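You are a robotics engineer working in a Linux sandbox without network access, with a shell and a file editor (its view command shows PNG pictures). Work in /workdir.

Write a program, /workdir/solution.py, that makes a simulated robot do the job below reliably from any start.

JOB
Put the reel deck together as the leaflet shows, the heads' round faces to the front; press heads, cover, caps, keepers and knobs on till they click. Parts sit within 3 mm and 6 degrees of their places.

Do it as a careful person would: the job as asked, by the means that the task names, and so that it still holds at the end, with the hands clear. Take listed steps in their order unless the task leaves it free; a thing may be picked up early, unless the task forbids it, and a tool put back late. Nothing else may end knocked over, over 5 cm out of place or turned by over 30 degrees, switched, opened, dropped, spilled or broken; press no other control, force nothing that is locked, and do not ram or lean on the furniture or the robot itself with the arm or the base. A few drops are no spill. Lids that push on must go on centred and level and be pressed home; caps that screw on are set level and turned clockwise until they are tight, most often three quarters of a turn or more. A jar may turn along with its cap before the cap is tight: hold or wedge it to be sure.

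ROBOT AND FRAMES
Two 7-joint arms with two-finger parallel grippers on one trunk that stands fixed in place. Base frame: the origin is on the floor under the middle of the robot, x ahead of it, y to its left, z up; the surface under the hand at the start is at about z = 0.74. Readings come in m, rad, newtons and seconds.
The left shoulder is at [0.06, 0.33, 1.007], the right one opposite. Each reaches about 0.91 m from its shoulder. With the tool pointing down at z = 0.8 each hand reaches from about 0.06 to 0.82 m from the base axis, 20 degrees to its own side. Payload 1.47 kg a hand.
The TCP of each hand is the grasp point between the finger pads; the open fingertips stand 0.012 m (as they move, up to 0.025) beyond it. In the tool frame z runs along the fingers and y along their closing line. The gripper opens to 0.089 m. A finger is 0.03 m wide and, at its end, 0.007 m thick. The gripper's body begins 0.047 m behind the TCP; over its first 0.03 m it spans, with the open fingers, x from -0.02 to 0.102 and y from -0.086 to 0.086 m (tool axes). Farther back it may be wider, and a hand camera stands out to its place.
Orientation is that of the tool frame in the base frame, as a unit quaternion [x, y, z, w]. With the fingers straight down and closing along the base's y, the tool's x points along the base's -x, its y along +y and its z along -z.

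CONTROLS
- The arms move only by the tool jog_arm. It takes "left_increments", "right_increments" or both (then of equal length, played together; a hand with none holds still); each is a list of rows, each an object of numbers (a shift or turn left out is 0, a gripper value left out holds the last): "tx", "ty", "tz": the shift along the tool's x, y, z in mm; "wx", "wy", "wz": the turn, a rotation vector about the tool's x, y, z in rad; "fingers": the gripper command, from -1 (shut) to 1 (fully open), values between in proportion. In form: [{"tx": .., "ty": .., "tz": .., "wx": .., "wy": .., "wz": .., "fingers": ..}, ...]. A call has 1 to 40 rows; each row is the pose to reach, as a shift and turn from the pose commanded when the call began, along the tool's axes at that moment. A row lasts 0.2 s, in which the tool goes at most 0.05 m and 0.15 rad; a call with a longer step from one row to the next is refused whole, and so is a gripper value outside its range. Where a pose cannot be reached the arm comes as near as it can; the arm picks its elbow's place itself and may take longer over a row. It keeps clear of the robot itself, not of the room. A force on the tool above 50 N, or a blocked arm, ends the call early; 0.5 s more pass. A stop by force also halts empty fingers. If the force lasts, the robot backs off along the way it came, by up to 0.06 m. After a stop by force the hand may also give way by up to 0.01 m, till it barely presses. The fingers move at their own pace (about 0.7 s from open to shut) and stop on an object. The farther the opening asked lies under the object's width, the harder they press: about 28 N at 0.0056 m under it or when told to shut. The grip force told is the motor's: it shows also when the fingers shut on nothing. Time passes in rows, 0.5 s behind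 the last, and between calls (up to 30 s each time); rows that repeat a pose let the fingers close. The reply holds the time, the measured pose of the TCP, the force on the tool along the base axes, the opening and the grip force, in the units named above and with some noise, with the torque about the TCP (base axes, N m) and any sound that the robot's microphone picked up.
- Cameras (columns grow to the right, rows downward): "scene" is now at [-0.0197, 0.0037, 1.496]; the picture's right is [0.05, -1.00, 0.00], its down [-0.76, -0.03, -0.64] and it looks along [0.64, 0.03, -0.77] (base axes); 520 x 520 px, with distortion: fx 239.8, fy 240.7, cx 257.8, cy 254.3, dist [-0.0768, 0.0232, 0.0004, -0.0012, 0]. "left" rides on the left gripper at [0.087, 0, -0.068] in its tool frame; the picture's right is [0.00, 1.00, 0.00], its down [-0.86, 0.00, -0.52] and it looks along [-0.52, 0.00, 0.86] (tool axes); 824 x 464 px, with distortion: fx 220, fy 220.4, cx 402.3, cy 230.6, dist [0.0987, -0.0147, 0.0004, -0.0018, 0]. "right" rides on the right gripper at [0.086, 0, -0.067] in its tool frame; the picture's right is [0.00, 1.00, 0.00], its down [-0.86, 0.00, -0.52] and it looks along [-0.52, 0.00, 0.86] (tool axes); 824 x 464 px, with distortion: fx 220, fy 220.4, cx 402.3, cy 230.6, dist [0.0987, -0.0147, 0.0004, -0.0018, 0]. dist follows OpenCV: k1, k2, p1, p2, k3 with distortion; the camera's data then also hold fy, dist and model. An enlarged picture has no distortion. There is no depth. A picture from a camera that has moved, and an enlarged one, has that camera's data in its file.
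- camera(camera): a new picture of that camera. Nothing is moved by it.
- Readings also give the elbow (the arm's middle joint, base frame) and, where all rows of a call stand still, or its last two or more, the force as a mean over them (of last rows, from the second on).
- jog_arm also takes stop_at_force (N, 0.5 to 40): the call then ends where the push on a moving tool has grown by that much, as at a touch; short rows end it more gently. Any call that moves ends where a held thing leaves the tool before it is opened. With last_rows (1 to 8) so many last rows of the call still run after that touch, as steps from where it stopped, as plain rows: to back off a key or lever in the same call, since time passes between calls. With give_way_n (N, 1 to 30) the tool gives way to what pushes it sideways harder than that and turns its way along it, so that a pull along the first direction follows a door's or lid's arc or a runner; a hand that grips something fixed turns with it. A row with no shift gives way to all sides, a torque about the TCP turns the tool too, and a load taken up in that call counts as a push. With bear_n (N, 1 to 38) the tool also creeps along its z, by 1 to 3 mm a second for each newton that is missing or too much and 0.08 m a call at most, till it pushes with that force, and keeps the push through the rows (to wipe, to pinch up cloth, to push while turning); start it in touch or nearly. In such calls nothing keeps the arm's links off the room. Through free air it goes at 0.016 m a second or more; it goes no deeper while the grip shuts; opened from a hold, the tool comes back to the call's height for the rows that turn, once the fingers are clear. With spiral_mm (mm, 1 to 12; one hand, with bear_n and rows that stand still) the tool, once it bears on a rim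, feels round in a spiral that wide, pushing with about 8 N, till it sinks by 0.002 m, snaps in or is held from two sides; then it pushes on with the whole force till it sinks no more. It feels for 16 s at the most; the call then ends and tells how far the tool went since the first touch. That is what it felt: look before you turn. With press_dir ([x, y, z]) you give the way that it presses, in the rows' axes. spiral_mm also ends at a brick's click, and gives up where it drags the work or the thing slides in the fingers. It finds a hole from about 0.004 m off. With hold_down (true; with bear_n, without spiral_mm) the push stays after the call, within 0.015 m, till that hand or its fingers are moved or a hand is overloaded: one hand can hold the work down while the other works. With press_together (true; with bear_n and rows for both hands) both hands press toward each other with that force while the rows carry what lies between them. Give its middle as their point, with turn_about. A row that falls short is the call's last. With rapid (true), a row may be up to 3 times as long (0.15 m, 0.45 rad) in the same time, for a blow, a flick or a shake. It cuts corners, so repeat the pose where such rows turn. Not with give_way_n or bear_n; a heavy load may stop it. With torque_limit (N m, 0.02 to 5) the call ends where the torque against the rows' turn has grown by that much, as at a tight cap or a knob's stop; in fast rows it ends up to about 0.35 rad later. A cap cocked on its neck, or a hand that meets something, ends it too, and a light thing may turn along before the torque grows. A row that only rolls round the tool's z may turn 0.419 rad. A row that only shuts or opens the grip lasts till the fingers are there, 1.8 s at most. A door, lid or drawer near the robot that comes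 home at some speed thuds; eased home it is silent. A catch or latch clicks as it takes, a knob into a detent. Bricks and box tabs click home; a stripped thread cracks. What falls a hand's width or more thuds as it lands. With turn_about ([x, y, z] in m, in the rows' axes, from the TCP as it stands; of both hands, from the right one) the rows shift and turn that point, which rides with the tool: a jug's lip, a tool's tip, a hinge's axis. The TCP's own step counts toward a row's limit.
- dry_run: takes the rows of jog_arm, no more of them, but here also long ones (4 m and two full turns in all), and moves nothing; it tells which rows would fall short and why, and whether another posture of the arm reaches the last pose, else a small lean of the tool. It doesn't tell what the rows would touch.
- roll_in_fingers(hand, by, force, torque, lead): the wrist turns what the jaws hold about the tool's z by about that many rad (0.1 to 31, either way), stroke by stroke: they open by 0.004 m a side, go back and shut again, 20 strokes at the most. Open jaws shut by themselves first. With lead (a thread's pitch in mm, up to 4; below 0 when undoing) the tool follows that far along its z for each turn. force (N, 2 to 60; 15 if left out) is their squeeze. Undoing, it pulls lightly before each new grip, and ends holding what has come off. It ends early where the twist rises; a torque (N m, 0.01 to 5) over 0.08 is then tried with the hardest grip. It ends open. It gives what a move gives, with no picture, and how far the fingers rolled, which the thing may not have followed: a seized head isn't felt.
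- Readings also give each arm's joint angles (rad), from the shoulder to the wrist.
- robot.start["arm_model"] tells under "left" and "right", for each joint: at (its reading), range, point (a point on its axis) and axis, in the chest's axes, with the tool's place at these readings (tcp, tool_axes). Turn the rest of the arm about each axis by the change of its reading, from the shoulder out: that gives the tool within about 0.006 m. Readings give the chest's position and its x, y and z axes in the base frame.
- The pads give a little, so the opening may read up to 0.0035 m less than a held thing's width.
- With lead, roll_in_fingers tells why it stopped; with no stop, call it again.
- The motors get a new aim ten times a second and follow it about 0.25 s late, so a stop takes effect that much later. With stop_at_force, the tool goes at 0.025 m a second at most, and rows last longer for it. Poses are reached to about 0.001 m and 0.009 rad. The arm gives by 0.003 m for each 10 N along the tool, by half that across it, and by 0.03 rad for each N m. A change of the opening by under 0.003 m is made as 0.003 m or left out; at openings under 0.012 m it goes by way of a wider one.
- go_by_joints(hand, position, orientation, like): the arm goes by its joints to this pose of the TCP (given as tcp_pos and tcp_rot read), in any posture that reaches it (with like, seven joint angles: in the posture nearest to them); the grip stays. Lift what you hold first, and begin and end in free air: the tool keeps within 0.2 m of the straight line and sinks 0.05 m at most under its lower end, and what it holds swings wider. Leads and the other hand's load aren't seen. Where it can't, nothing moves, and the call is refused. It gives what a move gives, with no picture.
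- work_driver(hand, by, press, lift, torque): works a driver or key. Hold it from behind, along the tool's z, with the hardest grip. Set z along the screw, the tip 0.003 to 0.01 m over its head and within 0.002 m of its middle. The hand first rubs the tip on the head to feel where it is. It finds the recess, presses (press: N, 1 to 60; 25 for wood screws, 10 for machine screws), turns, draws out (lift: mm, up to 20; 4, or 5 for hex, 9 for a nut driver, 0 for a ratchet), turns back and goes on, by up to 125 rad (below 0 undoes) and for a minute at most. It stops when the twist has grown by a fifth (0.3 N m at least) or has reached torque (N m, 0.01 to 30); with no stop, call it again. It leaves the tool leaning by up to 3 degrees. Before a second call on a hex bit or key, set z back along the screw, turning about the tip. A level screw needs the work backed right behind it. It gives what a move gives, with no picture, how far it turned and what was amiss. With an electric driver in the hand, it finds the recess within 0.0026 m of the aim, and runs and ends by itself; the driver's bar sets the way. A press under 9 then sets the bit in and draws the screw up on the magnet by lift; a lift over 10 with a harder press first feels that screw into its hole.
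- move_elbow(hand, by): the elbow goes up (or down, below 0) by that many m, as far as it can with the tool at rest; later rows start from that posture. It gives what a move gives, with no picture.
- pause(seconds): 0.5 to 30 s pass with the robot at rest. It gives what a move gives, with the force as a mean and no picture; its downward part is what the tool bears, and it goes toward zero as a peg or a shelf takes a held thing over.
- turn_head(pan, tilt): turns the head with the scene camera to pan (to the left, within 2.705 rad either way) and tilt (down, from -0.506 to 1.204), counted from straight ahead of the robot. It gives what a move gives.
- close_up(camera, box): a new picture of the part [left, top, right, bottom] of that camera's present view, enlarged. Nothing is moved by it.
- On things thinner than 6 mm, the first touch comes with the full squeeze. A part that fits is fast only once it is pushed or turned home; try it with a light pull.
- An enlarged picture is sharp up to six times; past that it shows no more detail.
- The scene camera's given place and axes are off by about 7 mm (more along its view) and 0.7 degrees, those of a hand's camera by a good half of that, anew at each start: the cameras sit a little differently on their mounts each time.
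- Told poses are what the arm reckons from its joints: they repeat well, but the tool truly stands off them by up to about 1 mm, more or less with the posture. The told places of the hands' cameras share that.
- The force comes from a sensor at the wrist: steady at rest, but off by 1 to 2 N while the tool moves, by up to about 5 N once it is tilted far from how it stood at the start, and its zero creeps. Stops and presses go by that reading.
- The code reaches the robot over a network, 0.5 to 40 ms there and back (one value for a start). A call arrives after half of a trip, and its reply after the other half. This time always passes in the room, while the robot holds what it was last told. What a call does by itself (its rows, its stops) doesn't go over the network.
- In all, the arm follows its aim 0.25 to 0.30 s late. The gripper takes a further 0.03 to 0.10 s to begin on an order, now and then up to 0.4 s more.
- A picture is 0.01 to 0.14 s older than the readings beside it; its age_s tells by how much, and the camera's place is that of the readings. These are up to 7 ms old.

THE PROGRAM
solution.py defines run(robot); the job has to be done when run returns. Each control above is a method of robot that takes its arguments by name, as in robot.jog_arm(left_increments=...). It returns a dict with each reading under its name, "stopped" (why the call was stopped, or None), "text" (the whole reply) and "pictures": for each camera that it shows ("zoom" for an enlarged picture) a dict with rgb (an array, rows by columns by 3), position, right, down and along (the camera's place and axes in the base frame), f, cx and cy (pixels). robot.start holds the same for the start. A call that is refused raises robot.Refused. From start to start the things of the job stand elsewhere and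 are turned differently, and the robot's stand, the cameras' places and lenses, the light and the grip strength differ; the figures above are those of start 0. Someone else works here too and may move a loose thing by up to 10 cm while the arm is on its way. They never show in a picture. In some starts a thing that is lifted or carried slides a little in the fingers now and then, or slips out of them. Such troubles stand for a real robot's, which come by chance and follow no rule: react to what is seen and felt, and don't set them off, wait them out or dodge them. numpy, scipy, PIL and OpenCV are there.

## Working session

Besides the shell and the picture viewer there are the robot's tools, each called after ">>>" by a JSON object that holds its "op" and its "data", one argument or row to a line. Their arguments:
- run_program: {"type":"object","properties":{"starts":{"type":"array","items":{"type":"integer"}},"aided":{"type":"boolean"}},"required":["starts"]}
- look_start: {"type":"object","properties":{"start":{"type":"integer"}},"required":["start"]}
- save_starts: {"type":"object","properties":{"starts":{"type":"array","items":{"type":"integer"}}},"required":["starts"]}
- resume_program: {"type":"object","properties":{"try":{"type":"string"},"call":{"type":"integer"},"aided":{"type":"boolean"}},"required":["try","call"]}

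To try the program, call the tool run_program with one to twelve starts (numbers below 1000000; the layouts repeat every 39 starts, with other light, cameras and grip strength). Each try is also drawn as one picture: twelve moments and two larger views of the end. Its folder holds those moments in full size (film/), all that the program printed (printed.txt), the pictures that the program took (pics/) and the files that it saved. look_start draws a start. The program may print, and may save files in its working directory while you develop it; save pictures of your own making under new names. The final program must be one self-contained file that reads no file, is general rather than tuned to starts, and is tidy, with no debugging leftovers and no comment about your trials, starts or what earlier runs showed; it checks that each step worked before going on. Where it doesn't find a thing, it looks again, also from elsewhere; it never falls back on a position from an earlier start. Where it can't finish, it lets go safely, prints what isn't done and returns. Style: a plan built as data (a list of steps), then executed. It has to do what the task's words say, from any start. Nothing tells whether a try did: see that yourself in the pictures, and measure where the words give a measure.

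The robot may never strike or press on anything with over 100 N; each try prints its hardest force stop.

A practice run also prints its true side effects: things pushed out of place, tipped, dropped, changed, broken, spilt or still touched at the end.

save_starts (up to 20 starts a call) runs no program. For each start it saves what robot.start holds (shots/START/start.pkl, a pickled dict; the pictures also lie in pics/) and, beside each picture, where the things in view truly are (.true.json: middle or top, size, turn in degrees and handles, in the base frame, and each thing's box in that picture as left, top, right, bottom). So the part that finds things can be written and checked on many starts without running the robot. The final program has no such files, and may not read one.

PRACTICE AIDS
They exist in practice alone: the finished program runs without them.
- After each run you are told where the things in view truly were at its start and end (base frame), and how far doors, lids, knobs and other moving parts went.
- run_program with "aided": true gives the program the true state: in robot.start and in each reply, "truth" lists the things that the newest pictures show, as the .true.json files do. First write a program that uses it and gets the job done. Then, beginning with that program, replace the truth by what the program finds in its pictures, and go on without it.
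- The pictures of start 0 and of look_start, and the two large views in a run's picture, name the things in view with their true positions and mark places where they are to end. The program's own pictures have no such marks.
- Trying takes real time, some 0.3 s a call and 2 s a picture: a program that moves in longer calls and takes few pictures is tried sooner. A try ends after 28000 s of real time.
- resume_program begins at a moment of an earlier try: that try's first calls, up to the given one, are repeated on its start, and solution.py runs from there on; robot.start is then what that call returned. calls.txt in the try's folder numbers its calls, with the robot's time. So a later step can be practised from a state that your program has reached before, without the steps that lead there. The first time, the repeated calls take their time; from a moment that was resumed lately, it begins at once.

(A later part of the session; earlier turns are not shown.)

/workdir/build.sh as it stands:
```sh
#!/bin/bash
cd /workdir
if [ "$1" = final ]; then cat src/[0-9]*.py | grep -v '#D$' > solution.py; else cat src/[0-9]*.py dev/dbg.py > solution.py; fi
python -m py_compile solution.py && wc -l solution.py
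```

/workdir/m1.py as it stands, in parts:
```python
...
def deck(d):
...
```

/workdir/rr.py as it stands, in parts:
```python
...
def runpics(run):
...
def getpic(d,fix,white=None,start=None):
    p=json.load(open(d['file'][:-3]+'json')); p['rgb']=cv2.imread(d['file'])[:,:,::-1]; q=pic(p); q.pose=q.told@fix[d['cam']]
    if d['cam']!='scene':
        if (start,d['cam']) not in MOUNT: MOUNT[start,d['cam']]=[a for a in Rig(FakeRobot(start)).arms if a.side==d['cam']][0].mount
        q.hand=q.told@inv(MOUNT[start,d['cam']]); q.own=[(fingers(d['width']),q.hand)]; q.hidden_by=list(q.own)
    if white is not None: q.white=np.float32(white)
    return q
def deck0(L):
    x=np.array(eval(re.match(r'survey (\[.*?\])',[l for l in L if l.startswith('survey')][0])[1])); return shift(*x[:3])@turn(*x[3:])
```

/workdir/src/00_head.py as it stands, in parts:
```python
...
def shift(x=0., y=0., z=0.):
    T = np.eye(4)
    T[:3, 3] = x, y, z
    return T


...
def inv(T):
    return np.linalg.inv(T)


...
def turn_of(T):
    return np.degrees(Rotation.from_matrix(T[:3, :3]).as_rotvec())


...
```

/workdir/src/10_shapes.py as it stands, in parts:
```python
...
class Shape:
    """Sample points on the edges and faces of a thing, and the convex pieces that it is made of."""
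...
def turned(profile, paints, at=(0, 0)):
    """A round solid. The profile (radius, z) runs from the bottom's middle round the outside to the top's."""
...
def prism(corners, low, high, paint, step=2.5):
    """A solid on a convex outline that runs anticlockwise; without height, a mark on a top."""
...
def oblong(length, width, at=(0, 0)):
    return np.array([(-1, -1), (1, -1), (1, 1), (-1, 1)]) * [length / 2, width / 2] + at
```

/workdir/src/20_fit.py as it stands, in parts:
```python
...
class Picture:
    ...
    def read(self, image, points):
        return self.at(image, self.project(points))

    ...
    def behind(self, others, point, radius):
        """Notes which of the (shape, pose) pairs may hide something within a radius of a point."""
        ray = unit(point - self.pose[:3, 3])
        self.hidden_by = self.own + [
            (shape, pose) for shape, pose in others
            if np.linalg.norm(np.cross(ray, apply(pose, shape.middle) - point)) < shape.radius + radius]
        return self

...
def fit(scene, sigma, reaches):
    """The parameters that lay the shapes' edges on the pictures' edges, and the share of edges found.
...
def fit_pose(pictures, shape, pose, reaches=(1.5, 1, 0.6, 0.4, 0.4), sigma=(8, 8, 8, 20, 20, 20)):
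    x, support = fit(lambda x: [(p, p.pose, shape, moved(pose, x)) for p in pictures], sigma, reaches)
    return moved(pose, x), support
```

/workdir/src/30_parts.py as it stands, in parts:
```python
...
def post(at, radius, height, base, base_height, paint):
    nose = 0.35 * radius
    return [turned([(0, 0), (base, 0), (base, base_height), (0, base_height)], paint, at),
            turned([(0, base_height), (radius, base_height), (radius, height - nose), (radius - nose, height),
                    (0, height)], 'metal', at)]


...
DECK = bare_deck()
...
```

```bash
cd /workdir && cat src/70_work.py dev/dbg.py
```

```text
# ---------------------------------------------------------------- doing the job

class Lost(Setback):
    """The table no longer is as it was last seen."""


class Mover:
    """Takes the hands about over the bench; `load` is the part in the hand, at its pose in the tool's frame."""

    def __init__(self, rig):
        self.rig, self.arms, self.bench, self.load = rig, rig.arms, None, None

    def bulk(self, arm):
        """Points on the hand and on its load."""
        finger, body = hand_points(10 * int(arm.width / 10))
        points = [finger[::3], body]
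        if self.load:
            points.append(apply(self.load.pose, self.load.part.shape.skin[::3]))
        return np.concatenate(points)

    def park(self, arm):
        if not arm.parked:
            self.cross(arm, arm.home)

    def travel(self, arm, goal, width=None):
        for other in self.arms:
            if other is not arm:
                self.park(other)
        self.cross(arm, goal, width)

    def cross(self, arm, goal, width=None):
        """Goes straight to a near pose, and else up, across by the joints at the lowest safe height, and down."""
        chain, start, points, relief = arm.chain, arm.aim, self.bulk(arm), self.bench.relief().grown(10)
        (last,), (strain,) = chain.solve(goal)
        if not np.isfinite(strain):
            raise Setback(f'the {arm.side} arm cannot reach where it should go')
        far, turned_by = apart(start, goal)
        if far < 130 and turned_by < 40 and np.abs(last - arm.joints).max() < 1:
            if relief.under(between(start, goal, 8), points).min() > 4:
                return arm.jog(goal, width=width)
        up, over = (shift(z=max(0, 8 - relief.under([T], points)[0])) @ T for T in (start, goal))
        for back, level in product((0, 70, 140), np.arange(min(up[2, 3], over[2, 3]), 1130, 15)):
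            leave, arrive = (shift(-back, 0, max(0, level - T[2, 3])) @ T for T in (up, over))
            if relief.under(between(up, leave, 6) + between(over, arrive, 6), points).min() < 6:
                continue
            ends, miss = chain.refine(np.array([leave, arrive]), [arm.joints, last])
            if miss.max() < 1 and ends[:, 3].min() > 0.5:
                if relief.under(chain.forward(np.linspace(*ends, 25))[0], points).min() > 20:
                    if apart(start, leave)[0] > 1 or width:
                        arm.jog(up, leave, width=width)
                    arm.swing_to(ends[1])
                    return arm.jog(over, goal) if apart(arrive, goal)[0] > 1 else None
        raise Setback(f'the {arm.side} hand has no free way')

    def view(self, arm, points, distance, tilt=20, yaw=None, width=None):
        """A picture of the points by a hand's camera, from as near to this tilt and yaw as is free."""
        point, relief = np.mean(points, axis=0), self.bench.relief().grown(11)
        yaws, tilts = np.array(list(product(range(0, 360, 15), range(-20, 61, 10)))).T
        hands = np.array([arm.facing(point, distance, tool(*way)) for way in zip(yaws, tilts)])
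        off_yaw = np.abs((yaws - (heading(arm.pose[:, 0]) if yaw is None else yaw) + 180) % 360 - 180)
        cost = arm.ease(hands, relief) + np.abs(tilts - tilt) / 20 + off_yaw / (300 if yaw is None else 30)
        cost[relief.under(hands, self.bulk(arm)) < 25] = np.inf
        sight = point + np.linspace(0.2, 1, 20)[:, None] * ((hands @ arm.mount)[:, None, :3, 3] - point)
        cost += 3 * (sight[..., 2] < relief.at(sight)).any(1)
        if not np.isfinite(cost.min()):
            raise Setback(f'the {arm.side} hand cannot look there')
        self.travel(arm, hands[cost.argmin()], width)
        return arm.look(points)


class Scout(Mover):
    """Finds the deck and the parts, and learns how the cameras sit on their mounts."""
    HEAD_TURNS = ((0, 0.85), (0.25, 0.95), (-0.25, 0.95))
    DECK_VIEWS = ((100, 10), (50, 40), (-20, 25), (-90, 10), (-160, 5))

    def overview(self, points):
        return self.rig.scene.take(Camera.told(self.rig.scene.lens), points)

    def tile_views(self):
        return [self.overview(tile + np.c_[oblong(250, 290), np.zeros(4)]) for tile in self.bench.tiles]

    def see_deck(self):
        """A wide picture of the table, and the deck's pose in it."""
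        for head in (None, *self.HEAD_TURNS):
            if head:
                self.rig.call('turn_head', pan=head[0], tilt=head[1])
                self.rig.scene.lens = self.rig.call('camera', camera='scene')['pictures']['scene']
            wide = self.overview(np.c_[oblong(520, 760, (650, 0)), [DECK_TOP] * 4])
            deck = find_deck(wide)
            if deck is not None:
                return wide, deck
        raise Setback('the deck is not to be seen')

    def calibrate(self, arm):
        """Fits the place of a hand's camera and that of the deck to views of the deck from all round."""
        deck, camera = self.bench.deck, arm.camera
        corners = apply(deck, np.c_[oblong(200, 290, (-15, 0)), np.zeros(4)])
        pictures = [self.view(arm, corners, 250, tilt, arm.sign * yaw) for yaw, tilt in self.DECK_VIEWS]
        camera.white = plate_colour(pictures, deck)
        for picture in pictures:
            picture.behind(self.bench.mounted(deck), deck[:3, 3], 200).white = np.float32(camera.white)
        seen = [search(picture.coarse(deck[:3, 3], 2), DECK, [deck], grid(30, 2))[0][1] for picture in pictures]
        deck = shift(*np.mean(seen, axis=0)[:2, 3], DECK_TOP) @ turn(z=heading(deck[:, 0]))
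        x, support = fit(lambda x: [(p, p.told @ moved(np.eye(4), x), DECK, moved(deck, x[6:])) for p in pictures],
                         (6, 6, 6, 1, 1, 1, 6, 6, 0.02, 0.03, 0.03, 1), (10, 8, 6, 5, 4, 3, 2, 1.5, 1, 0.7, 0.5, 0.5))
        log('cal', arm.side, x, support)  #D
        if support < 0.2:
            raise Setback(f'the {arm.side} camera does not make out the deck')
        camera.fix, arm.deck = moved(np.eye(4), x), moved(deck, x[6:])
        self.bench.deck = arm.deck

    def prepare(self):
        for arm in self.arms:
            if self.bench:
                self.park(arm)
            else:
                arm.swing_to(arm.chain.solve(arm.home)[0][0])
        wide, deck = self.see_deck()
        self.bench, scene = Bench(deck), self.rig.scene
        scene.white = plate_colour([wide], deck)
        tiles = self.tile_views()
        self.bench.find_furniture(wide, tiles)
        for arm in self.arms:
            self.calibrate(arm)
        x, support = fit(lambda x: [(p, p.told @ moved(np.eye(4), x), DECK, self.bench.deck) for p in [wide, *tiles[2:6]]],
                         (5, 5, 8, 1, 1, 1), (25, 18, 12, 8, 6, 4, 3, 2, 1.5, 1, 1))
        log('scene', x, support)  #D
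        scene.fix = moved(np.eye(4), x)
        for picture in (wide, *tiles):
            picture.pose = picture.told @ scene.fix
        self.bench.find_furniture(wide, tiles)
        self.survey(tiles)

    def survey(self, tiles=None):
        """Finds all parts that are not mounted yet with the scene camera."""
        bench = self.bench
        if not tiles:
            for arm in self.arms:
                self.park(arm)
            tiles = self.tile_views()
            if any(arm.deck is None for arm in self.arms):
                with suppress(Setback):
                    bench.deck = self.see_deck()[1]
            for arm in self.arms:
                if arm.deck is None:
                    self.calibrate(arm)
        bench.survey(tiles, bench.tiles, [step.part for step in PLAN[len(bench.done):]])
        for picture, tile in zip(tiles, bench.tiles):
            bench.find_rails(picture, tile, 270)
        log('survey', pz(bench.deck), *['\n      %s %.2f t%d %s' % (t.part.name, t.score, t.tilt, t.middle.round()) for t in bench.loose])  #D

    def comb(self, part):
        """Looks for a part with the hands' cameras, which see where the scene camera doesn't."""
        bench, finds = self.bench, []
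        for y, x in product((430, 215, 0, -215, -430), (-90, 130)):
            centre = bench.middle + [x, y, 0]
            with suppress(Setback):
                picture = self.view(self.arms[int(y < 0)], around(centre, 150), 300)
                known = bench.known()
                for point in bench.spots(picture, part, centre, 170, known)[:8]:
                    finds += examine(picture.behind(known, point, part.shape.radius), part, point)[:1]
        bench.loose += bench.assign(finds, [part])

    def locate(self, step):
        """The loose parts that would do for a step, the nearest first."""
        for look in (lambda: None, self.survey, lambda: self.comb(step.part)):
            look()
            things = [thing for thing in self.bench.loose if thing.part is step.part]
            if things:
                return sorted(things, key=lambda thing: np.linalg.norm(thing.middle - apply(self.bench.deck, step.seat)))
        raise Setback(f'no {step.part.name} is to be seen')

    def study(self, thing):
        """Looks at a loose part from close by and enters how it lies; gives the pictures."""
        bench, part = self.bench, thing.part
        side = thing.middle[1] - bench.middle[1] + sum(100 * arm.sign for arm in self.arms if not arm.parked)
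        arm, radius = self.arms[int(side < 0)], max(70, part.shape.radius + 25)
        pictures = [self.view(arm, around(thing.middle, radius), 120 + radius, width=part.width + 2 * GAP)]
        guesses = bench.recognise(pictures[0], thing, radius)
        log('guesses', *['%.2f/%d' % (g.score, g.tilt) for g in guesses])  #D
        if guesses and guesses[0].score > 0.45:
            first = guesses[0]
            if first.tilt > 7 or not bench.on_flat(first):
                end_on = heading(first.pose[:, 2]) if part in HEADS and first.tilt > 45 else None
                pictures.append(self.view(arm, around(first.middle, part.shape.radius + 15), 110 + radius, -10, end_on))
            found = bench.refine(pictures, thing, guesses)
            rivals = [other for kind in (HEADS, REELS) if part in kind for other in kind]
            log('study', found.score, found.tilt, found.middle, found.middle - thing.middle, np.array([rated(pictures, r, found.pose).score for r in rivals]), truth(self.rig, part, found.pose))  #D
            if found.score > max([0.5] + [rated(pictures, rival, found.pose).score - 0.03 for rival in rivals]):
                thing.pose, thing.score = bench.levelled(found).pose, found.score
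                bench.update_near(pictures[0], thing, radius)
                return pictures
        bench.doubted.append(thing)
        raise Lost(f'the {part.name} is not where it was seen')


class Fitter(Scout):
    """Picks the parts up, turns them over where needed, and mounts them."""
    TRIES = 7
    PECKS = [ring(0, 1), ring(0, 1), ring(1.3, 6), ring(0, 1) + ring(2.5, 10)]

    def __init__(self, rig):
        super().__init__(rig)
        self.move = None

    def hand_at(self, pose, rise=0.):
        """The tool's pose that has the load so far over a pose."""
        return shift(z=rise) @ pose @ inv(self.load.pose)

    def holding(self):
        return self.load is not None and self.move.arm.width > self.load.part.width - 6

    def approach(self, thing, step, shake):
        """Brings a hand over a part, till a last look bears the planned move out."""
        part, pictures = thing.part, self.study(thing)
        for _ in range(3):
            move = Planner(self.bench, self.arms, thing, shake).best(step)
            if not move:
                dump(self.bench, thing)  #D
                raise Setback(f'there is no way to take the {part.name} to its place')
            arm, grasp = move.arm, move.start @ move.hold
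            log('plan', arm.side, desc(grasp), '->', desc(move.end @ move.hold), 'hold', move.hold[:3, 3], 'lift', move.lift, 'cost', move.cost, move.mounts)  #D
            tips = apply(grasp, hand_points(part.width)[0])
            rise = apply(thing.pose, part.shape.skin)[:, 2].max() - tips[:, 2].min()
            back = unit(UP - grasp[2, 1] * grasp[:3, 1])
            self.travel(arm, shift(*back * (rise + 18)) @ grasp, part.width + 2 * GAP)
            picture = arm.look(around(thing.middle, part.shape.radius + 12))
            pictures = [p for p in pictures if p.camera is arm.camera] + [picture]
            seen = self.bench.refine(pictures, thing, [Thing(part, move.start)])
            log('hover', rated([picture], part, seen.pose).score, seen.tilt, seen.middle - thing.middle, pz(self.bench.levelled(seen).pose @ inv(move.start))[3:])  #D
            if rated([picture], part, seen.pose).score < 0.68 * thing.score:
                pictures = self.study(thing)
                continue
            thing.pose = self.bench.levelled(seen).pose
            far, turned_by = apart(thing.pose @ shift(z=part.height / 2), move.start @ shift(z=part.height / 2))
            if far < 2.5 and turned_by < 5:
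                return move._replace(start=thing.pose), back * (rise + 3)
        raise Setback(f'the {part.name} is not seen clearly')

    def pick(self, thing, step, shake):
        self.move, clear = self.approach(thing, step, shake)
        arm, part, grasp = self.move.arm, thing.part, self.move.start @ self.move.hold
        arm.reach(shift(*clear) @ grasp)
        if arm.feel_to(grasp, 5, step=3) and apart(arm.pose, grasp)[0] > 1.5:
            raise Lost(f'the fingers met something on their way to the {part.name}')
        log('at grasp', arm.pose[:3, 3] - grasp[:3, 3])  #D
        arm.jog(width=0)
        held = inv(arm.pose) @ self.move.start
        held[1, 3] -= apply(held, UP * part.height / 2)[1]
        self.bench.loose.remove(thing)
        self.load = Thing(part, held)
        if not -4.5 < arm.width - part.width < 2.5:
            raise Lost(f'the {part.name} is not properly between the fingers')
        arm.jog(shift(*clear) @ arm.aim, step=12)

    def see_load(self, also):
        """Enters how the load sits in the fingers; gives the picture, which shows some other points too."""
        arm, part, held = self.move.arm, self.load.part, self.load.pose
        middle = apply(held, UP * part.height / 2)
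        picture = arm.look(np.r_[also, apply(arm.pose @ held, part.shape.skin), around(apply(arm.pose, middle), 28)])
        if not self.holding():
            raise Lost(f'the {part.name} has left the fingers')
        hand, reaches = picture.hand, (2, 1.5, 1, 0.6, 0.4, 0.4)

        def slid(pose, x):
            return hand @ shift(*middle + x[:3]) @ turn(y=x[3]) @ shift(*-middle) @ inv(hand) @ pose

        tipped = [slid(hand @ held, [0, 0, 0, a]) for a in range(-24, 25, 6)]
        offsets = grid(10, 1)[:, [0, 2, 1]] @ hand[:3, :3].T
        guesses = [pose for _, pose in search(picture.coarse(hand[:3, 3], 0.7), part.shape, tipped, offsets, 3)]
        poses = [fit_pose([picture], part.shape, hand @ held, reaches, (2, 2, 0.15, 0.8, 0.8, 2))[0]]
        for guess in [hand @ held] + guesses:
            x, _ = fit(lambda x: [(picture, picture.pose, part.shape, slid(guess, x))], (1.5, 0.7, 1.5, 3), reaches)
            poses.append(slid(guess, x))
        gains = [agreement(picture, part, pose) - np.dot(apart(pose, poses[0]), (0.006, 0.003)) for pose in poses]
        gains[0] += 0.12
        log('load', *['%.2f%s%d' % (g, (inv(hand) @ T @ shift(z=part.height / 2) - held @ shift(z=part.height / 2))[:3, 3].round(1).tolist(), turn_of(inv(hand) @ T @ inv(held))[1]) for g, T in zip(gains, poses)], 'SLID' * int(np.argmax(gains) > 0), truth(self.rig, part, poses[np.argmax(gains)]))  #D
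        self.load.pose = inv(hand) @ poses[np.argmax(gains)]
        picture.own.append((part.shape, hand @ self.load.pose))
        return picture

    def see_seat(self, picture, seat):
        """Fits the deck as the working arm finds it to a picture of a seat."""
        arm = self.move.arm
        picture.behind(self.bench.mounted(arm.deck), apply(arm.deck, seat), 150)
        deck, support = fit_pose([picture], DECK, arm.deck, (2.5, 1.5, 1, 0.6, 0.4, 0.4), (1, 1, 0.1, 0.05, 0.05, 0.2))
        log('seat', apply(deck, seat) - apply(arm.deck, seat), support)  #D
        if support > 0.15:
            arm.deck = deck

    def let_go(self):
        arm, part = self.move.arm, self.load.part
        arm.jog(width=max(part.width, arm.width) + 2 * GAP)
        self.load = None
        arm.jog(shift(z=part.height + 12) @ arm.aim, step=20)

    def set_down(self, pose, lift):
        """Leaves the load on the table at a pose."""
        arm, part = self.move.arm, self.load.part
        self.travel(arm, self.hand_at(pose, lift + 18))
        arm.feel_to(self.hand_at(pose, lift - 0.5), 3, step=2)
        if not self.holding():
            raise Lost(f'the {part.name} has left the fingers')
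        log('set down', arm.pose[:3, 3] - self.hand_at(pose)[:3, 3])  #D
        thing = Thing(part, arm.pose @ self.load.pose)
        self.let_go()
        self.bench.loose.append(thing)

    def thread(self, step):
        """Threads the load on to its pin or into its socket, trying round about where it doesn't go at once.

        Gives the height of the load over its seat."""
        arm, part, entry = self.move.arm, step.part, step.entry - step.seat[2]
        spot, low = inv(self.bench.deck) @ self.move.end, self.move.lift if self.move.lift > 0.5 else -1

        def hand(rise, x=0., y=0.):
            return shift(x, y) @ self.hand_at(arm.deck @ spot, rise)

        self.travel(arm, hand(entry + 12))
        for offsets in self.PECKS:
            for _ in range(3):
                arm.jog(hand(entry + 12))
                self.see_seat(self.see_load(around(apply(arm.deck, step.seat), 45)), step.seat)
                if arm.is_at(hand(entry + 12), 5):
                    break
            rims = []
            for x, y in offsets:
                arm.reach(hand(entry + (3 if rims else 6), x, y))
                arm.sink(arm.aim[2, 3] - hand(low)[2, 3])
                risen = (arm.pose - hand(0))[2, 3]
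                log('foot', arm.pose[:3, 3] - hand(0)[:3, 3])  #D
                if not self.holding():
                    raise Lost(f'the {part.name} has left the fingers')
                if risen < (entry + max(low, 4 if part in HEADS else 1)) / 2:
                    return risen
                rims.append(risen - entry)
                arm.jog(shift(z=entry + 4 + max(rims[-1], 0) - risen) @ arm.aim)
            self.load.pose = inv(arm.pose) @ shift(z=-np.median(rims)) @ arm.pose @ self.load.pose
        arm.deck = None
        raise Lost(f'the {part.name} does not go on')

    def push(self, step, risen):
        """Presses on a part with the lowest spot of the fingertips; gives its height over its seat."""
        arm, part = self.move.arm, step.part
        width, slope = 0 if part.clicks else 12, arm.aim[2, 0]
        tip = apply(placed(arm.aim, 0), [-15 * np.sign(slope) * (abs(slope) > 0.08), 0, fingertip(width)])
        home = placed(arm.aim, apply(arm.deck, step.seat) + UP * part.height - tip)
        arm.jog(shift(z=8) @ arm.aim, width=width)
        arm.reach(shift(z=max(risen, 0) + 5) @ home)
        if arm.feel_to(shift(z=-4) @ home, 4):
            arm.press(35 if part.clicks else 10)
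        risen = (arm.pose - home)[2, 3]
        arm.jog(shift(z=15) @ arm.aim)
        log('proud', risen, 0, 0, self.rig.clicks)  #D
        return risen

    def mount(self, step):
        """Puts the load on its seat, and makes sure by the click or by touch that it is home."""
        arm, part, clicks = self.move.arm, step.part, self.rig.clicks
        risen = self.thread(step)
        if part.clicks and self.rig.clicks == clicks:
            arm.press(20, give_way_n=4)
        self.let_go()
        for pushes in range(4):
            if self.rig.clicks > clicks if part.clicks else abs(risen) < 1.8:
                break
            risen = self.push(step, risen)
        else:
            if abs(risen) > 1.8:
                raise Lost(f'the {part.name} does not go home')
        self.bench.done.append(step)

    def recover(self):
        """Puts back what is still held, and gets the hands clear."""
        if self.holding():
            with suppress(Setback):
                if abs(self.move.arm.width - self.load.part.width) < 4.5 and apart(self.move.arm.pose, self.hand_at(self.move.start))[0] > 3:
                    self.move.arm.jog(shift(z=20) @ self.move.arm.aim)
                    self.set_down(self.move.start, 0.5)
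        if self.load:
            self.let_go()

    def carry_out(self, step):
        failures, lost = 0, False
        for _ in range(self.TRIES):
            try:
                if lost:
                    self.survey()
                lost, things = False, self.locate(step)
                self.pick(things[failures // 2 % len(things)], step, 0.7 * min(failures, 3))
                if self.move.mounts:
                    return self.mount(step)
                self.set_down(self.move.end, self.move.lift)
            except Setback as setback:
                log('SETBACK', setback)  #D
                reason, failures, lost = setback, failures + 1, True
                with suppress(Setback):
                    self.recover()
        raise Setback(reason if failures else f'the {step.part.name} will not stand upright')

    def finish(self):
        for action in (self.recover, *(partial(self.park, arm) for arm in self.arms if self.bench)):
            with suppress(Setback):
                action()


def run(robot):
    fitter, to_do = Fitter(Rig(robot)), list(PLAN)
    try:
        try:
            fitter.prepare()
        except Setback:
            fitter.prepare()
        while to_do:
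            log('=====', to_do[0].part.name, to_do[0].seat, 'cpu %.0f' % time.process_time())  #D
            fitter.carry_out(to_do[0])
            to_do.pop(0)
    except Setback as setback:
        print(f'Stopped: {setback}. Not mounted: {", ".join(step.part.name for step in to_do)}.')
    else:
        print('The reel deck is put together.')
    fitter.finish()


import pickle, time
LOG = open('log.txt', 'w')
def fmt(x):
    if isinstance(x, np.ndarray): return str(np.round(x, 2).tolist())
    if isinstance(x, (float, np.floating)): return '%.2f' % x
    return str(x)
def log(*a): print(*map(fmt, a), file=LOG, flush=True)
def pz(T): return np.r_[T[:3, 3], turn_of(T)]
def desc(T): return '(%d,%d,%d y%d t%d)' % (*T[:3, 3], heading(T[:, 0]), np.degrees(np.arcsin(T[2, 0])))
_call = Rig.call
STD = ('t:', 'left_', 'right_', 'chest', 'head pan', 'right joints allow', 'left joints allow')
def call(self, control, **kw):
    self.n = getattr(self, 'n', 0) + 1
    try: r = _call(self, control, **kw)
    except Exception as e:
        log('   REFUSED', control, e); raise
    if 't' in r and control != 'close_up':
        h = kw.get('hand') or ('left' if 'left_increments' in kw else 'right')
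        extra = [l[:130] for l in r['text'].split('\n') if not l.startswith(STD)]
        log('   #%d' % self.n, '%.1f' % r['t'], control[:3], h[0], ' '.join('%s=%s' % (k[:6], v) for k, v in kw.items() if k in ('stop_at_force', 'bear_n', 'spiral_mm', 'give_way_n')),
            np.array(r[h + '_tcp_pos']) * 1000, 'F', r[h + '_force'], 'w%.1f' % (r[h + '_width'] * 1000), 'q', np.round(r[h + '_joint angles'], 1), ' | '.join(extra))
    elif control == 'close_up': log('   #%d' % self.n, 'pic', kw['camera'])
    return r
Rig.call = call

def truth(rig, part, pose):
    mid = apply(pose, UP * part.height / 2)
    c = [t for t in rig.state.get('truth') or [] if t['name'].split(' ')[:2] == part.name.split(' ')[:2]]
    if not c: return ''
    t = min(c, key=lambda t: np.linalg.norm(np.array(t['centre']) * 1000 - mid))
    return 'TRUE%s t%s' % ((np.array(t['centre']) * 1000 - mid).round(1).tolist(), t.get('tilt'))

def dump(bench, thing):
    dump.n = getattr(dump, 'n', 0) + 1
    pickle.dump((bench.deck, cv2.imencode('.png', np.uint8(bench.ground.z - 700))[1], cv2.imencode('.png', np.uint8(bench.rails.z - 700))[1], bench.middle, bench.leaflet, len(bench.done),
                 [(t.part.name, t.pose, t.score) for t in bench.loose], bench.loose.index(thing)), open('none%d.pkl' % dump.n, 'wb'))
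```

```bash
cd /workdir && cat rr.py t17.py t18.py t19.py ed.py; ls runs
```

```text
# helpers: pictures of a run with calibration from its log
exec(open('off.py').read())
import re,time
def log(*a): pass
def runpics(run):
    L=open(f'runs/{run}/log.txt').read().split('\n'); fs=sorted(glob.glob(f'runs/{run}/pics/*_zoom.png'),key=lambda f:int(f.split('/')[-1].split('_')[0]))
    out=[]; k=-1; st=0; fix={}; hand={}; wid={}
    for i,l in enumerate(L):
        if l.startswith('====='): st+=1
        m=re.match(r'cal (\w+) (\[.*\])',l) or re.match(r'(scene) (\[.*\])',l)
        if m and m[1] not in fix: fix[m[1]]=moved(np.eye(4),np.array(eval(m[2])))
        m=re.match(r'   #\d+ [\d.]+ \w+ (\w) .* w([\d.]+) q',l)
        if m: wid[m[1]]=float(m[2])
        m=re.match(r'   #\d+ pic (\w+)',l)
        if m:
            k+=1; out.append(dict(file=fs[k],cam=m[1],step=st,next=L[i+1],after=L[i+1:i+40],width=wid.get(m[1][0])))
    return out,fix,L
MOUNT={}
def getpic(d,fix,white=None,start=None):
    p=json.load(open(d['file'][:-3]+'json')); p['rgb']=cv2.imread(d['file'])[:,:,::-1]; q=pic(p); q.pose=q.told@fix[d['cam']]
    if d['cam']!='scene':
        if (start,d['cam']) not in MOUNT: MOUNT[start,d['cam']]=[a for a in Rig(FakeRobot(start)).arms if a.side==d['cam']][0].mount
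        q.hand=q.told@inv(MOUNT[start,d['cam']]); q.own=[(fingers(d['width']),q.hand)]; q.hidden_by=list(q.own)
    if white is not None: q.white=np.float32(white)
    return q
def deck0(L):
    x=np.array(eval(re.match(r'survey (\[.*?\])',[l for l in L if l.startswith('survey')][0])[1])); return shift(*x[:3])@turn(*x[3:])
exec(open('rr.py').read())
from scipy.optimize import least_squares
def calib(pictures,deck):
    t0=time.time()
    seen = [search(picture.coarse(deck[:3, 3], 2), DECK, [deck], grid(30, 2))[0][1] for picture in pictures]
    deck = shift(*np.mean(seen, axis=0)[:2, 3], DECK_TOP) @ turn(z=heading(deck[:, 0]))
    sigma=np.array((6, 6, 6, 1, 1, 1, 6, 6, 0.02, 0.03, 0.03, 1))
    x, support = fit(lambda x: [(p, p.told @ moved(np.eye(4), x), DECK, moved(deck, x[6:])) for p in pictures], sigma, (10, 8, 6, 5, 4, 3))
    t1=time.time()
    fits=[fit_pose([p],DECK,moved(deck,x[6:]),(3,2,1.5,1,.7,.5,.5),(2,2,2,.5,.5,.5)) for p in pictures]
    marks=np.array([(a,b,c) for a in (-90,0,60) for b in (-120,0,120) for c in (0,30)])
    goals=[p.project(apply(T,marks)) for p,(T,s) in zip(pictures,fits)]
    def res(x):
        return np.concatenate([x/sigma]+[(p.pixels(apply(inv(p.told@moved(np.eye(4),x))@moved(deck,x[6:]),marks))-g).ravel()/p.scale(deck[:3,3])/2 for p,g in zip(pictures,goals)])
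    r=least_squares(res,x); y=r.x
    print('old',x[:6],'new',y[:6],'deck',pz(moved(deck,y[6:]))[[0,1,5]],'sup',np.array([s for T,s in fits]),'rms %.2f'%(2*r.fun[12:].std()),'%.1f %.1f'%(t1-t0,time.time()-t1))
    return y
def pz(T): return np.r_[T[:3, 3], turn_of(T)]
for run,s in (('015_start9',9),('015_start13',13)):
    D,fix,L=runpics(run); deck=deck0(L)
    for i,d in enumerate(D):
        if d['next'].startswith('cal '):
            P=[getpic(e,{d['cam']:np.eye(4)},start=s) for e in D[i-4:i+1]]
            B=Bench(deck); B.done=PLAN[:max(0,d['step']-1)]
            w=plate_colour(P,deck)
            for p in P: p.behind(B.mounted(deck),deck[:3,3],200).white=np.float32(w)
            print(run,d['cam'],d['step'],end=' '); calib(P,deck)
exec(open('rr.py').read())
def pz(T): return np.r_[T[:3, 3], turn_of(T)]
def scenery(done):
    return [(DECK,np.eye(4))]+[(s.part.shape,shift(*s.seat)) for s in done]
def seat_fit(p,deck,step,done):
    seat=apply(deck,step.seat); mounted=[(s.part.shape,deck@shift(*s.seat)) for s in done]
    p.behind(mounted,seat,150)
    offs=grid(8,.7)
    sc=p.coarse(seat,.8).match(DECK,deck,offs,300)
    k=sc.argmax(); d=shift(*offs[k])@deck
    top=np.r_[step.seat[:2],step.entry]; c=apply(d,top)
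    x,sup=fit(lambda x:[(p,p.pose,DECK,moved(d@shift(*top),x)@shift(*-top))],(1.5,1.5,1.5,.4,.4,.4),(1.5,1,.6,.4,.4))
    T=moved(d@shift(*top),x)@shift(*-top)
    pin=p.on_level(p.project(apply(T,top)),c[2])[0]
    return offs[k],sc[k],sc[len(sc)//2],x,sup,pin-apply(deck,top),T
ims=[]
for run,s,decks in (('015_start9',9,{'left':(597.53,4.51,-1.48),'right':(598.09,4.85,-1.41)}),('015_start13',13,{'left':(659.63,-100.97,-.36),'right':(659.92,-98.83,-.09)})):
    D,fix,L=runpics(run); last=None;n=0
    fix=dict(fix,**({'left':corr([-0.92,-0.24,-5.96,0.08,0.26,0.04]),'right':corr([0.89,4.41,-1.38,-0.22,0.03,0.14])} if s==9 else {'left':corr([-0.6,-0.38,-1.62,0.05,-0.37,-0.14]),'right':corr([1.28,2.76,1.36,-0.45,0.05,-0.51])}))
    W={}
    for side in decks:
        i=[i for i,d in enumerate(D) if d['next'].startswith('cal '+side)][0]; x,y,a=decks[side]; decks[side]=shift(x,y,795)@turn(z=a)
        W[side]=plate_colour([getpic(e,fix,start=s) for e in D[i-4:i+1]],decks[side])
    for d in D:
        if d['next'].startswith('load'):
            n=n+1 if last==d['step'] else 0; last=d['step']
            if n>1 and d['step']<18 or n>7: continue
            step=PLAN[d['step']-1]; deck=decks[d['cam']]; p=getpic(d,fix,W[d['cam']],s)
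            lp=deck@shift(*step.seat[:2],step.entry+12)
            if step.part.round: lp[:2,3]=p.hand[:2,3]+p.hand[:2,2]*(lp[2,3]+step.part.height/2-p.hand[2,3])/p.hand[2,2]
            p.own.append((step.part.shape,lp)); t0=time.time()
            o,sc,sc0,x,sup,pin,T=seat_fit(p,deck,step,PLAN[:d['step']-1])
            print(s,d['step'],step.part.name,d['cam'][0],'search',o[:2],'%.2f %.2f'%(sc,sc0),'fit',x,'%.2f'%sup,'pin',pin[:2],'%.1fs'%(time.time()-t0))
            if d['step'] in (6,9,13,18) and n in (0,4): ims.append(draw(p,[(DECK,T)],.6))
sheet(ims[:12],3)
exec(open('rr.py').read())
def pz(T): return np.r_[T[:3, 3], turn_of(T)]
ims=[]
for run,s,decks in (('015_start9',9,{'left':(597.53,4.51,-1.48),'right':(598.09,4.85,-1.41)}),('015_start13',13,{'left':(659.63,-100.97,-.36),'right':(659.92,-98.83,-.09)})):
    D,fix,L=runpics(run)
    for side in ('right',):
        i=[i for i,d in enumerate(D) if d['next'].startswith('cal '+side)][0]; x,y,a=decks[side]; deck=shift(x,y,795)@turn(z=a)
        for e in D[i-4:i+1]:
            p=getpic(e,fix,start=s); T,sup=fit_pose([p],DECK,deck,(3,2,1.5,1,.7,.5,.5),(2,2,2,.5,.5,.5))
            for yy in (124,-124):
                c=apply(T,(-89,yy,8))
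                if p.shows(c[None],15)[0]: ims.append(draw(p,[(DECK,T)],5,crop=(c,240,240)))
sheet(ims[:24],6)
def sub(f,a,b):
    f=F[f]; s=open(f).read(); assert s.count(a)==1,(f,a,s.count(a)); open(f,'w').write(s.replace(a,b))
def cut(f,a,b,new):
    f=F[f]; s=open(f).read(); assert s.count(a)==1,(f,a,s.count(a)); i=s.index(a); j=s.index(b,i); open(f,'w').write(s[:i]+new+s[j:])
import glob
F={int(p.split('/')[-1][:2]):p for p in glob.glob('/workdir/src/[0-9]*.py')}
002_start0
004_start1
004_start10
004_start11
004_start12
004_start2
004_start3
004_start4
004_start5
004_start6
004_start7
004_start8
004_start9
005_start0
006_start0
007_start0
008_start0
009_start0
010_start1
010_start12
010_start13
010_start15
010_start17
010_start2
010_start20
010_start22
010_start23
010_start4
010_start5
010_start9
011_start0
011_start2
012_start0
013_start0
013_start1
013_start2
013_start3
014_start0
014_start1
014_start3
015_start0
015_start13
015_start2
015_start20
015_start22
015_start23
015_start4
015_start9
016_start1
016_start4
```

```bash
cd /workdir && cat off.py && cat > t20.py <<'EOF'
exec(open('rr.py').read())
def pz(T): return np.r_[T[:3, 3], turn_of(T)]
feat={}
for side in (1,-1):
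    feat['spindle%d'%side]=(Shape(*post((0,0),4,50,9,2,'brass')),(43,75*side))
    feat['guide%d'%side]=(Shape(*post((0,0),3,35,6,12,'brass')),(-44,124*side))
    feat['post%d'%side]=(Shape(*post((0,0),3,30,6,18,'metal')),(-57,62*side))
    feat['knob%d'%side]=(Shape(turned([(0, 3), (3, 3), (3, 14), (2, 15), (0, 15)], 'metal')),(-89,124 if side>0 else -128))
feat['pinch']=(Shape(*post((0,0),3,35,6,12,'brass')),(-82,-88))
feat['capstan']=(Shape(turned([(0, 0), (3, 0), (3, 25.4), (2.4, 26), (0, 26)], 'metal')),(-63,-88))
for y in (36,0,-36): feat['sock%d'%y]=(Shape(prism(oblong(17.7,20.7),0,8.7,'black'),prism(oblong(8.8,12.75),8.7,8.7,'any')),(-57,y))
res={k:[] for k in feat}
for run in ('015_start9','015_start13','015_start0','015_start2','015_start4','015_start20','015_start22','015_start23'):
    s=int(run.split('start')[1])
    try: D,fix,L=runpics(run); deck=deck0(L)
    except Exception as e: print(run,e); continue
    P=[];Ts=[]
    for side in ('left','right'):
        i=[i for i,d in enumerate(D) if d['next'].startswith('cal '+side)][0]
        for e in D[i-4:i+1]:
            p=getpic(e,fix,start=s); T,sup=fit_pose([p],DECK,deck,(4,3,2,1.5,1,.7,.5,.5),(2,2,2,.5,.5,.5)); p.pose=deck@inv(T)@p.pose; P.append(p)
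    for k,(sh,at) in feat.items():
        for p in P: p.behind([],deck[:3,3],10)
        x,sup=fit(lambda x:[(p,p.pose,sh,deck@shift(at[0]+x[0],at[1]+x[1],x[2])) for p in P],(3,3,1),(3,2,1.5,1,.7,.5,.5))
        res[k].append(np.r_[x,sup])
for k,v in res.items():
    v=np.array(v); print(k,feat[k][1],'med',np.median(v,0).round(2),'sd',v.std(0).round(2))
    if 'knob' in k: print(v.round(2))
EOF
./build.sh && time python t20.py
```

```text
import glob,pickle,json,sys
exec(''.join(open(f).read() for f in sorted(glob.glob('/workdir/src/[0-9]*.py'))))
np.set_printoptions(precision=2,suppress=True,linewidth=170)
def told(p):
    T=np.eye(4); T[:3,:3]=Rotation.from_matrix(np.c_[p['right'],p['down'],p['along']]).as_matrix(); T[:3,3]=np.array(p['position'])*1000; return T
def corr(x): return shift(*x[:3])@turn(*x[3:6])
def pic(p,x=np.zeros(6)):
    q=Picture(np.ascontiguousarray(p['rgb']),p['f'],(p['cx'],p['cy']),told(p)@corr(x)); q.told=told(p); q.raw=p; return q
def loadj(d):
    out=[]
    for f in sorted(glob.glob(d+'/pics/*_zoom.json')):
        p=json.load(open(f)); p['rgb']=cv2.imread(f[:-4]+'png')[:,:,::-1]; out.append(p)
    return out
def draw(p,items,s=1,gain=1.3,col=(0,255,0),crop=None):
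    im=cv2.resize(np.clip(p.rgb*gain,0,255).astype(np.uint8),None,fx=s,fy=s,interpolation=cv2.INTER_CUBIC if s>=1 else cv2.INTER_AREA)
    for sh,T in items:
        i,uv,n=p.outline(sh,T)
        for u in (uv+.5)*s-.5: cv2.circle(im,tuple(np.round(u*8).astype(int)),7,col,-1,cv2.LINE_AA,3)
    if crop is not None:
        c,w,h=crop; u=(p.project(c)*s); im=cv2.getRectSubPix(im,(w,h),(float(round(u[0]))+.5*(w%2==0),float(round(u[1]))+.5*(h%2==0)))
    return im[::-1,::-1]
def sheet(ims,cols,name='v/a.png'):
    h=max(i.shape[0] for i in ims); w=max(i.shape[1] for i in ims); M=np.zeros((h*((len(ims)+cols-1)//cols),w*cols,3),np.uint8)
    for k,i in enumerate(ims): M[k//cols*h:k//cols*h+i.shape[0],k%cols*w:k%cols*w+i.shape[1]]=i
    cv2.imwrite(name,M[:,:,::-1])
def dimfit(build,d,free,groups,reaches,gsig,vsig=(.3,.3,.3,.12,.12,.12),dsig=3.):
    """groups: list of [pose, pictures]; refines dims, group poses and per-view camera offsets"""
    d=dict(d); views=[(gi,p) for gi,(T,ps) in enumerate(groups) for p in ps]
    base=[p.pose.copy() for _,p in views]; T0=[g[0] for g in groups]
    nd,ng,nv=len(free),len(groups),len(views); d0=np.array([d[k] for k in free],float)+1e-3
    x=np.zeros(nd+6*ng+6*nv); sig=np.r_[[dsig]*nd,np.tile(gsig,ng),np.tile(vsig,nv)]
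    for reach in reaches:
        for k,v in zip(free,d0+x[:nd]): d[k]=v
        S=build(d); dP=[]
        for k in free:
            for e in (1e-4,-1e-4):
                S2=build(dict(d,**{k:d[k]+e}))
                if len(S2.point)==len(S.point): break
            dP.append((S2.point-S.point)/e)
        Js,Ms,Ws=[],[],[]
        for vi,(gi,p) in enumerate(views):
            a,b=nd+6*gi,nd+6*ng+6*vi
            T=moved(T0[gi],x[a:a+6]); p.pose=moved(base[vi],x[b:b+6]); groups[gi][0]=T
            i,uv,n=p.outline(S,T)
            if len(i)<5: continue
            sc=p.f/np.linalg.norm(apply(T,S.point[i]).mean(0)-p.pose[:3,3])
            off,cl=p.nearest_edges(uv,n,max(1.5,reach*sc)); goal=uv+off[:,None]*n
            f=lambda P,T,C:((p.pixels(apply(inv(C)@T,P))-goal)*n).sum(1)/sc
            m=f(S.point[i],T,p.pose); J=np.zeros((len(i),len(x)),np.float32)
            for k in range(nd): J[:,k]=(f(S.point[i]+.01*dP[k][i],T,p.pose)-m)/.01
            for k,e in enumerate(np.eye(6)*.01):
                J[:,a+k]=(f(S.point[i],moved(T,e),p.pose)-m)/.01; J[:,b+k]=(f(S.point[i],T,moved(p.pose,e))-m)/.01
            Js.append(J);Ms.append(m);Ws.append(cl)
        J,m,cl=np.concatenate(Js).astype(float),np.concatenate(Ms),np.concatenate(Ws); st=np.zeros(len(x))
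        for wd in (.7*reach,.4*reach,.3*reach):
            w=cl/(1+((m+J@st)/wd)**2)**2/(3*wd)**2
            st=-np.linalg.solve(J.T@(w[:,None]*J)+np.diag(sig**-2.),J.T@(w*m)+x/sig**2)
        x=x+st
    print('support',np.mean(cl*np.exp(-((m+J@st)/reach)**2)).round(3),{k:round(float(d[k]),2) for k in free})
    return d,x[nd+6*ng:].reshape(-1,6)
STARTS=[1,2,4,5,9,12,13,15,17,20,22,23]
def data(s):
    D=pickle.load(open(f'/workdir/runs/010_start{s}/data.pkl','rb')); V=[]
    for v in D['views']:
        p=Picture(cv2.imdecode(v['png'],1),v['f'],v['centre'],v['told'].copy()); p.__dict__.update({k:v[k] for k in v if k not in('png','centre')})
        if v['hand'] is not None: p.own=[(fingers(v['width']),v['hand'])]; p.hidden_by=list(p.own)
        V.append(p)
    return V,D['things']
def caldata(s):
    V,th=data(s); C=pickle.load(open('/workdir/cal10.pkl','rb'))[s]
    for p in V:
        if p.side: p.pose=p.told@C[p.side][0]; p.white=np.float32(C[p.side][2])
        else: p.pose=p.told@C['scene']; p.white=np.float32(C['scene_white'])
    D=C['left'][1]; P=[V[0]]+V[3:7]; F=C['scene']
    x,sup=fit(lambda x:[(p,p.told@F@corr(x),DECK,D) for p in P],[5,5,8,1,1,1],[4,3,2,1.5,1,1])
    for p in V[:9]: p.pose=p.told@F@corr(x)
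    return V,th,D
BY={k.name:k for k in KIT}
def bench(s,deck):
    B=Bench(deck); B.ground.z,B.rails.z,B.middle,B.leaflet,L=pickle.load(open(f'/workdir/v/bench{s}.pkl','rb'))
    B.loose=[Thing(BY[n],T,sc) for n,T,sc in L]; return B
class FakeRobot:
    def __init__(self,s): self.start=pickle.load(open(f'/workdir/shots/{s}/start.pkl','rb'))
1664 solution.py
015_start2 list index out of range
015_start20 list index out of range
015_start22 list index out of range
spindle1 (43, 75) med [0.01 0.04 0.09 0.5 ] sd [0.05 0.05 0.08 0.03]
guide1 (-44, 124) med [-0.01  0.08 -0.05  0.42] sd [0.05 0.07 0.11 0.06]
post1 (-57, 62) med [ 0.02  0.02 -0.05  0.37] sd [0.04 0.04 0.1  0.04]
knob1 (-89, 124) med [ 0.02  0.02 -0.06  0.39] sd [0.07 0.07 0.17 0.05]
[[ 0.   -0.12  0.21  0.4 ]
 [ 0.02  0.06 -0.13  0.39]
 [ 0.18  0.02 -0.21  0.32]
 [ 0.02  0.03 -0.06  0.44]
 [ 0.14 -0.09  0.19  0.33]]
spindle-1 (43, -75) med [ 0.06 -0.05  0.06  0.51] sd [0.04 0.02 0.15 0.04]
guide-1 (-44, -124) med [-0.01 -0.12 -0.03  0.43] sd [0.03 0.06 0.13 0.05]
post-1 (-57, -62) med [ 0.02 -0.04 -0.14  0.31] sd [0.02 0.02 0.07 0.04]
knob-1 (-89, -128) med [ 0.01 -1.03 -0.12  0.37] sd [0.02 0.07 0.04 0.03]
[[ 0.01 -1.07 -0.12  0.38]
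 [-0.02 -1.   -0.15  0.37]
 [ 0.04 -1.   -0.04  0.3 ]
 [ 0.03 -1.03 -0.12  0.39]
 [ 0.01 -1.18 -0.15  0.35]]
pinch (-82, -88) med [-0.01 -0.01  0.08  0.43] sd [0.05 0.02 0.13 0.06]
capstan (-63, -88) med [ 0.04 -0.02 -0.06  0.38] sd [0.02 0.04 0.1  0.02]
sock36 (-57, 36) med [ 0.04  0.05 -0.07  0.58] sd [0.04 0.02 0.07 0.04]
sock0 (-57, 0) med [ 0.04 -0.01 -0.09  0.55] sd [0.06 0.03 0.19 0.04]
sock-36 (-57, -36) med [ 0.01 -0.03 -0.05  0.56] sd [0.06 0.01 0.19 0.03]
real	0m9.227s
user	0m8.800s
sys	0m0.579s
```

```bash
cd /workdir && grep -h -A3 -B1 "spiral" runs/014_start*/log.txt | cut -c1-330 | sed 's/ q \[[^]]*\]//' | head -90
```

```text
foot [1.1, 0.23, 5.84]
   #97 150.7 jog r bear_n=10 spiral=2.5 [533.1, -18.8, 832.6] F [-0.1, 0.7, 0.1] w18.0 the right tool went since the first touch: [0.0, 0.0005, -0.006] | heard: snap | stopped in row 5 (right hand): it sank and bears again, or is held from two sides; the commanded pose is now t
foot [1.1, 0.93, -0.26]
   #98 151.6 jog r stop_a=6 [533.1, -18.8, 832.6] F [-0.1, 0.8, -0.4] w18.0 
foot [1.1, 0.93, -0.26]
--
foot [0.25, 0.33, 7.65]
   #97 146.3 jog r bear_n=10 spiral=2.5 [547.0, 76.3, 839.1] F [0.7, 0.2, 0.4] w18.0 the right tool went since the first touch: [-0.0014, -0.0024, -0.0011] | stopped in row 5 (right hand): it sank and bears again, or is held from two sides; the commanded pose is now t
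foot [-1.15, -2.07, 6.65]
   #98 147.5 jog r stop_a=6 [547.1, 76.8, 839.1] F [0.3, 0.5, 0.5] w18.0 stopped in row 3 (right hand): the force on the tool changed by as much as was asked; the commanded pose now l
foot [-1.05, -1.57, 6.65]
--
foot [-0.26, -0.24, 7.43]
   #104 158.0 jog r bear_n=10 spiral=2.5 [546.8, 75.9, 839.1] F [0.5, 0.2, -0.1] w18.0 the right tool went since the first touch: [-0.0013, -0.0025, -0.0009] | stopped in row 5 (right hand): it sank and bears again, or is held from two sides; the commanded pose is now t
foot [-1.46, -2.44, 6.63]
   #105 159.1 jog r stop_a=6 [547.0, 76.5, 839.2] F [-0.1, 0.5, 0.4] w18.0 stopped in row 3 (right hand): the force on the tool changed by as much as was asked; the commanded pose now l
foot [-1.26, -1.84, 6.73]
--
foot [0.29, 0.0, 7.32]
   #111 180.5 jog r bear_n=10 spiral=2.5 [547.9, 76.6, 836.2] F [-0.9, 2.7, 7.4] w18.0 the right tool went since the first touch: [-0.0005, -0.0018, -0.0035]
foot [-0.11, -1.9, 3.62]
   #112 181.7 jog r stop_a=6 [547.9, 76.5, 836.2] F [0.2, 0.5, -0.6] w18.0 stopped in row 3 (right hand): the force on the tool changed by as much as was asked; the commanded pose now l
foot [-0.11, -2.0, 3.62]
--
foot [-0.12, -0.2, 23.61]
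   #188 284.6 jog l bear_n=10 spiral=2.5 [518.9, 27.7, 834.6] F [0.4, 0.0, 0.9] w26.7 the left tool went since the first touch: [0.0015, -0.0001, -0.0229] | stopped in row 5 (left hand): it sank and bears again, or is held from two sides; the commanded pose is now th
foot [1.48, -0.3, 0.41]
   #189 285.6 jog l stop_a=6 [518.9, 27.7, 834.6] F [-0.4, 0.4, 2.8] w26.7 
foot [1.48, -0.3, 0.41]
--
foot [1.4, 0.45, 9.85]
   #442 597.5 jog l bear_n=10 spiral=2.5 [529.5, 240.2, 824.4] F [0.2, -0.3, 1.8] w22.7 the left tool went since the first touch: [-0.0016, -0.0001, -0.0107] | stopped in row 5 (left hand): it sank and bears again, or is held from two sides; the commanded pose is now th
foot [-0.6, 0.25, -0.85]
   #443 598.5 jog l stop_a=6 [529.7, 240.1, 824.4] F [0.4, -0.4, 2.2] w22.7 
foot [-0.4, 0.15, -0.85]
--
foot [1.08, -0.79, 6.74]
   #95 142.4 jog r bear_n=10 spiral=2.5 [641.1, -146.9, 835.3] F [0.6, -0.2, 0.5] w18.0 the right tool went since the first touch: [-0.0019, -0.0017, -0.003] | stopped in row 5 (right hand): it sank and bears again, or is held from two sides; the commanded pose is now t
foot [-0.72, -2.49, 3.44]
   #96 143.4 jog r stop_a=6 [641.1, -146.9, 835.4] F [0.6, -0.2, 0.3] w18.0 stopped in row 2 (right hand): the force on the tool changed by as much as was asked; the commanded pose now l
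foot [-0.72, -2.49, 3.54]
--
foot [0.73, -0.18, 22.33]
   #167 232.4 jog r bear_n=10 spiral=2.5 [615.5, -198.5, 834.1] F [0.7, 0.4, 0.7] w26.8 the right tool went since the first touch: [-0.0022, -0.0026, -0.023] | stopped in row 5 (right hand): it sank and bears again, or is held from two sides; the commanded pose is now t
foot [-1.37, -2.58, -0.87]
   #168 233.3 jog r stop_a=6 [615.6, -198.5, 834.1] F [0.3, 0.2, 0.4] w26.8 
foot [-1.27, -2.58, -0.87]
--
foot [-0.18, -0.89, 10.53]
   #446 583.2 jog l bear_n=10 spiral=2.5 [618.3, 14.5, 826.0] F [0.0, 0.1, 1.5] w22.8 the left tool went since the first touch: [-0.0004, -0.0001, -0.0097] | stopped in row 5 (left hand): it sank and bears again, or is held from two sides; the commanded pose is now th
foot [-0.58, -1.09, 0.93]
   #447 584.2 jog l stop_a=6 [618.4, 14.4, 825.9] F [-0.9, 0.8, 4.0] w22.8 
foot [-0.48, -1.19, 0.83]
```

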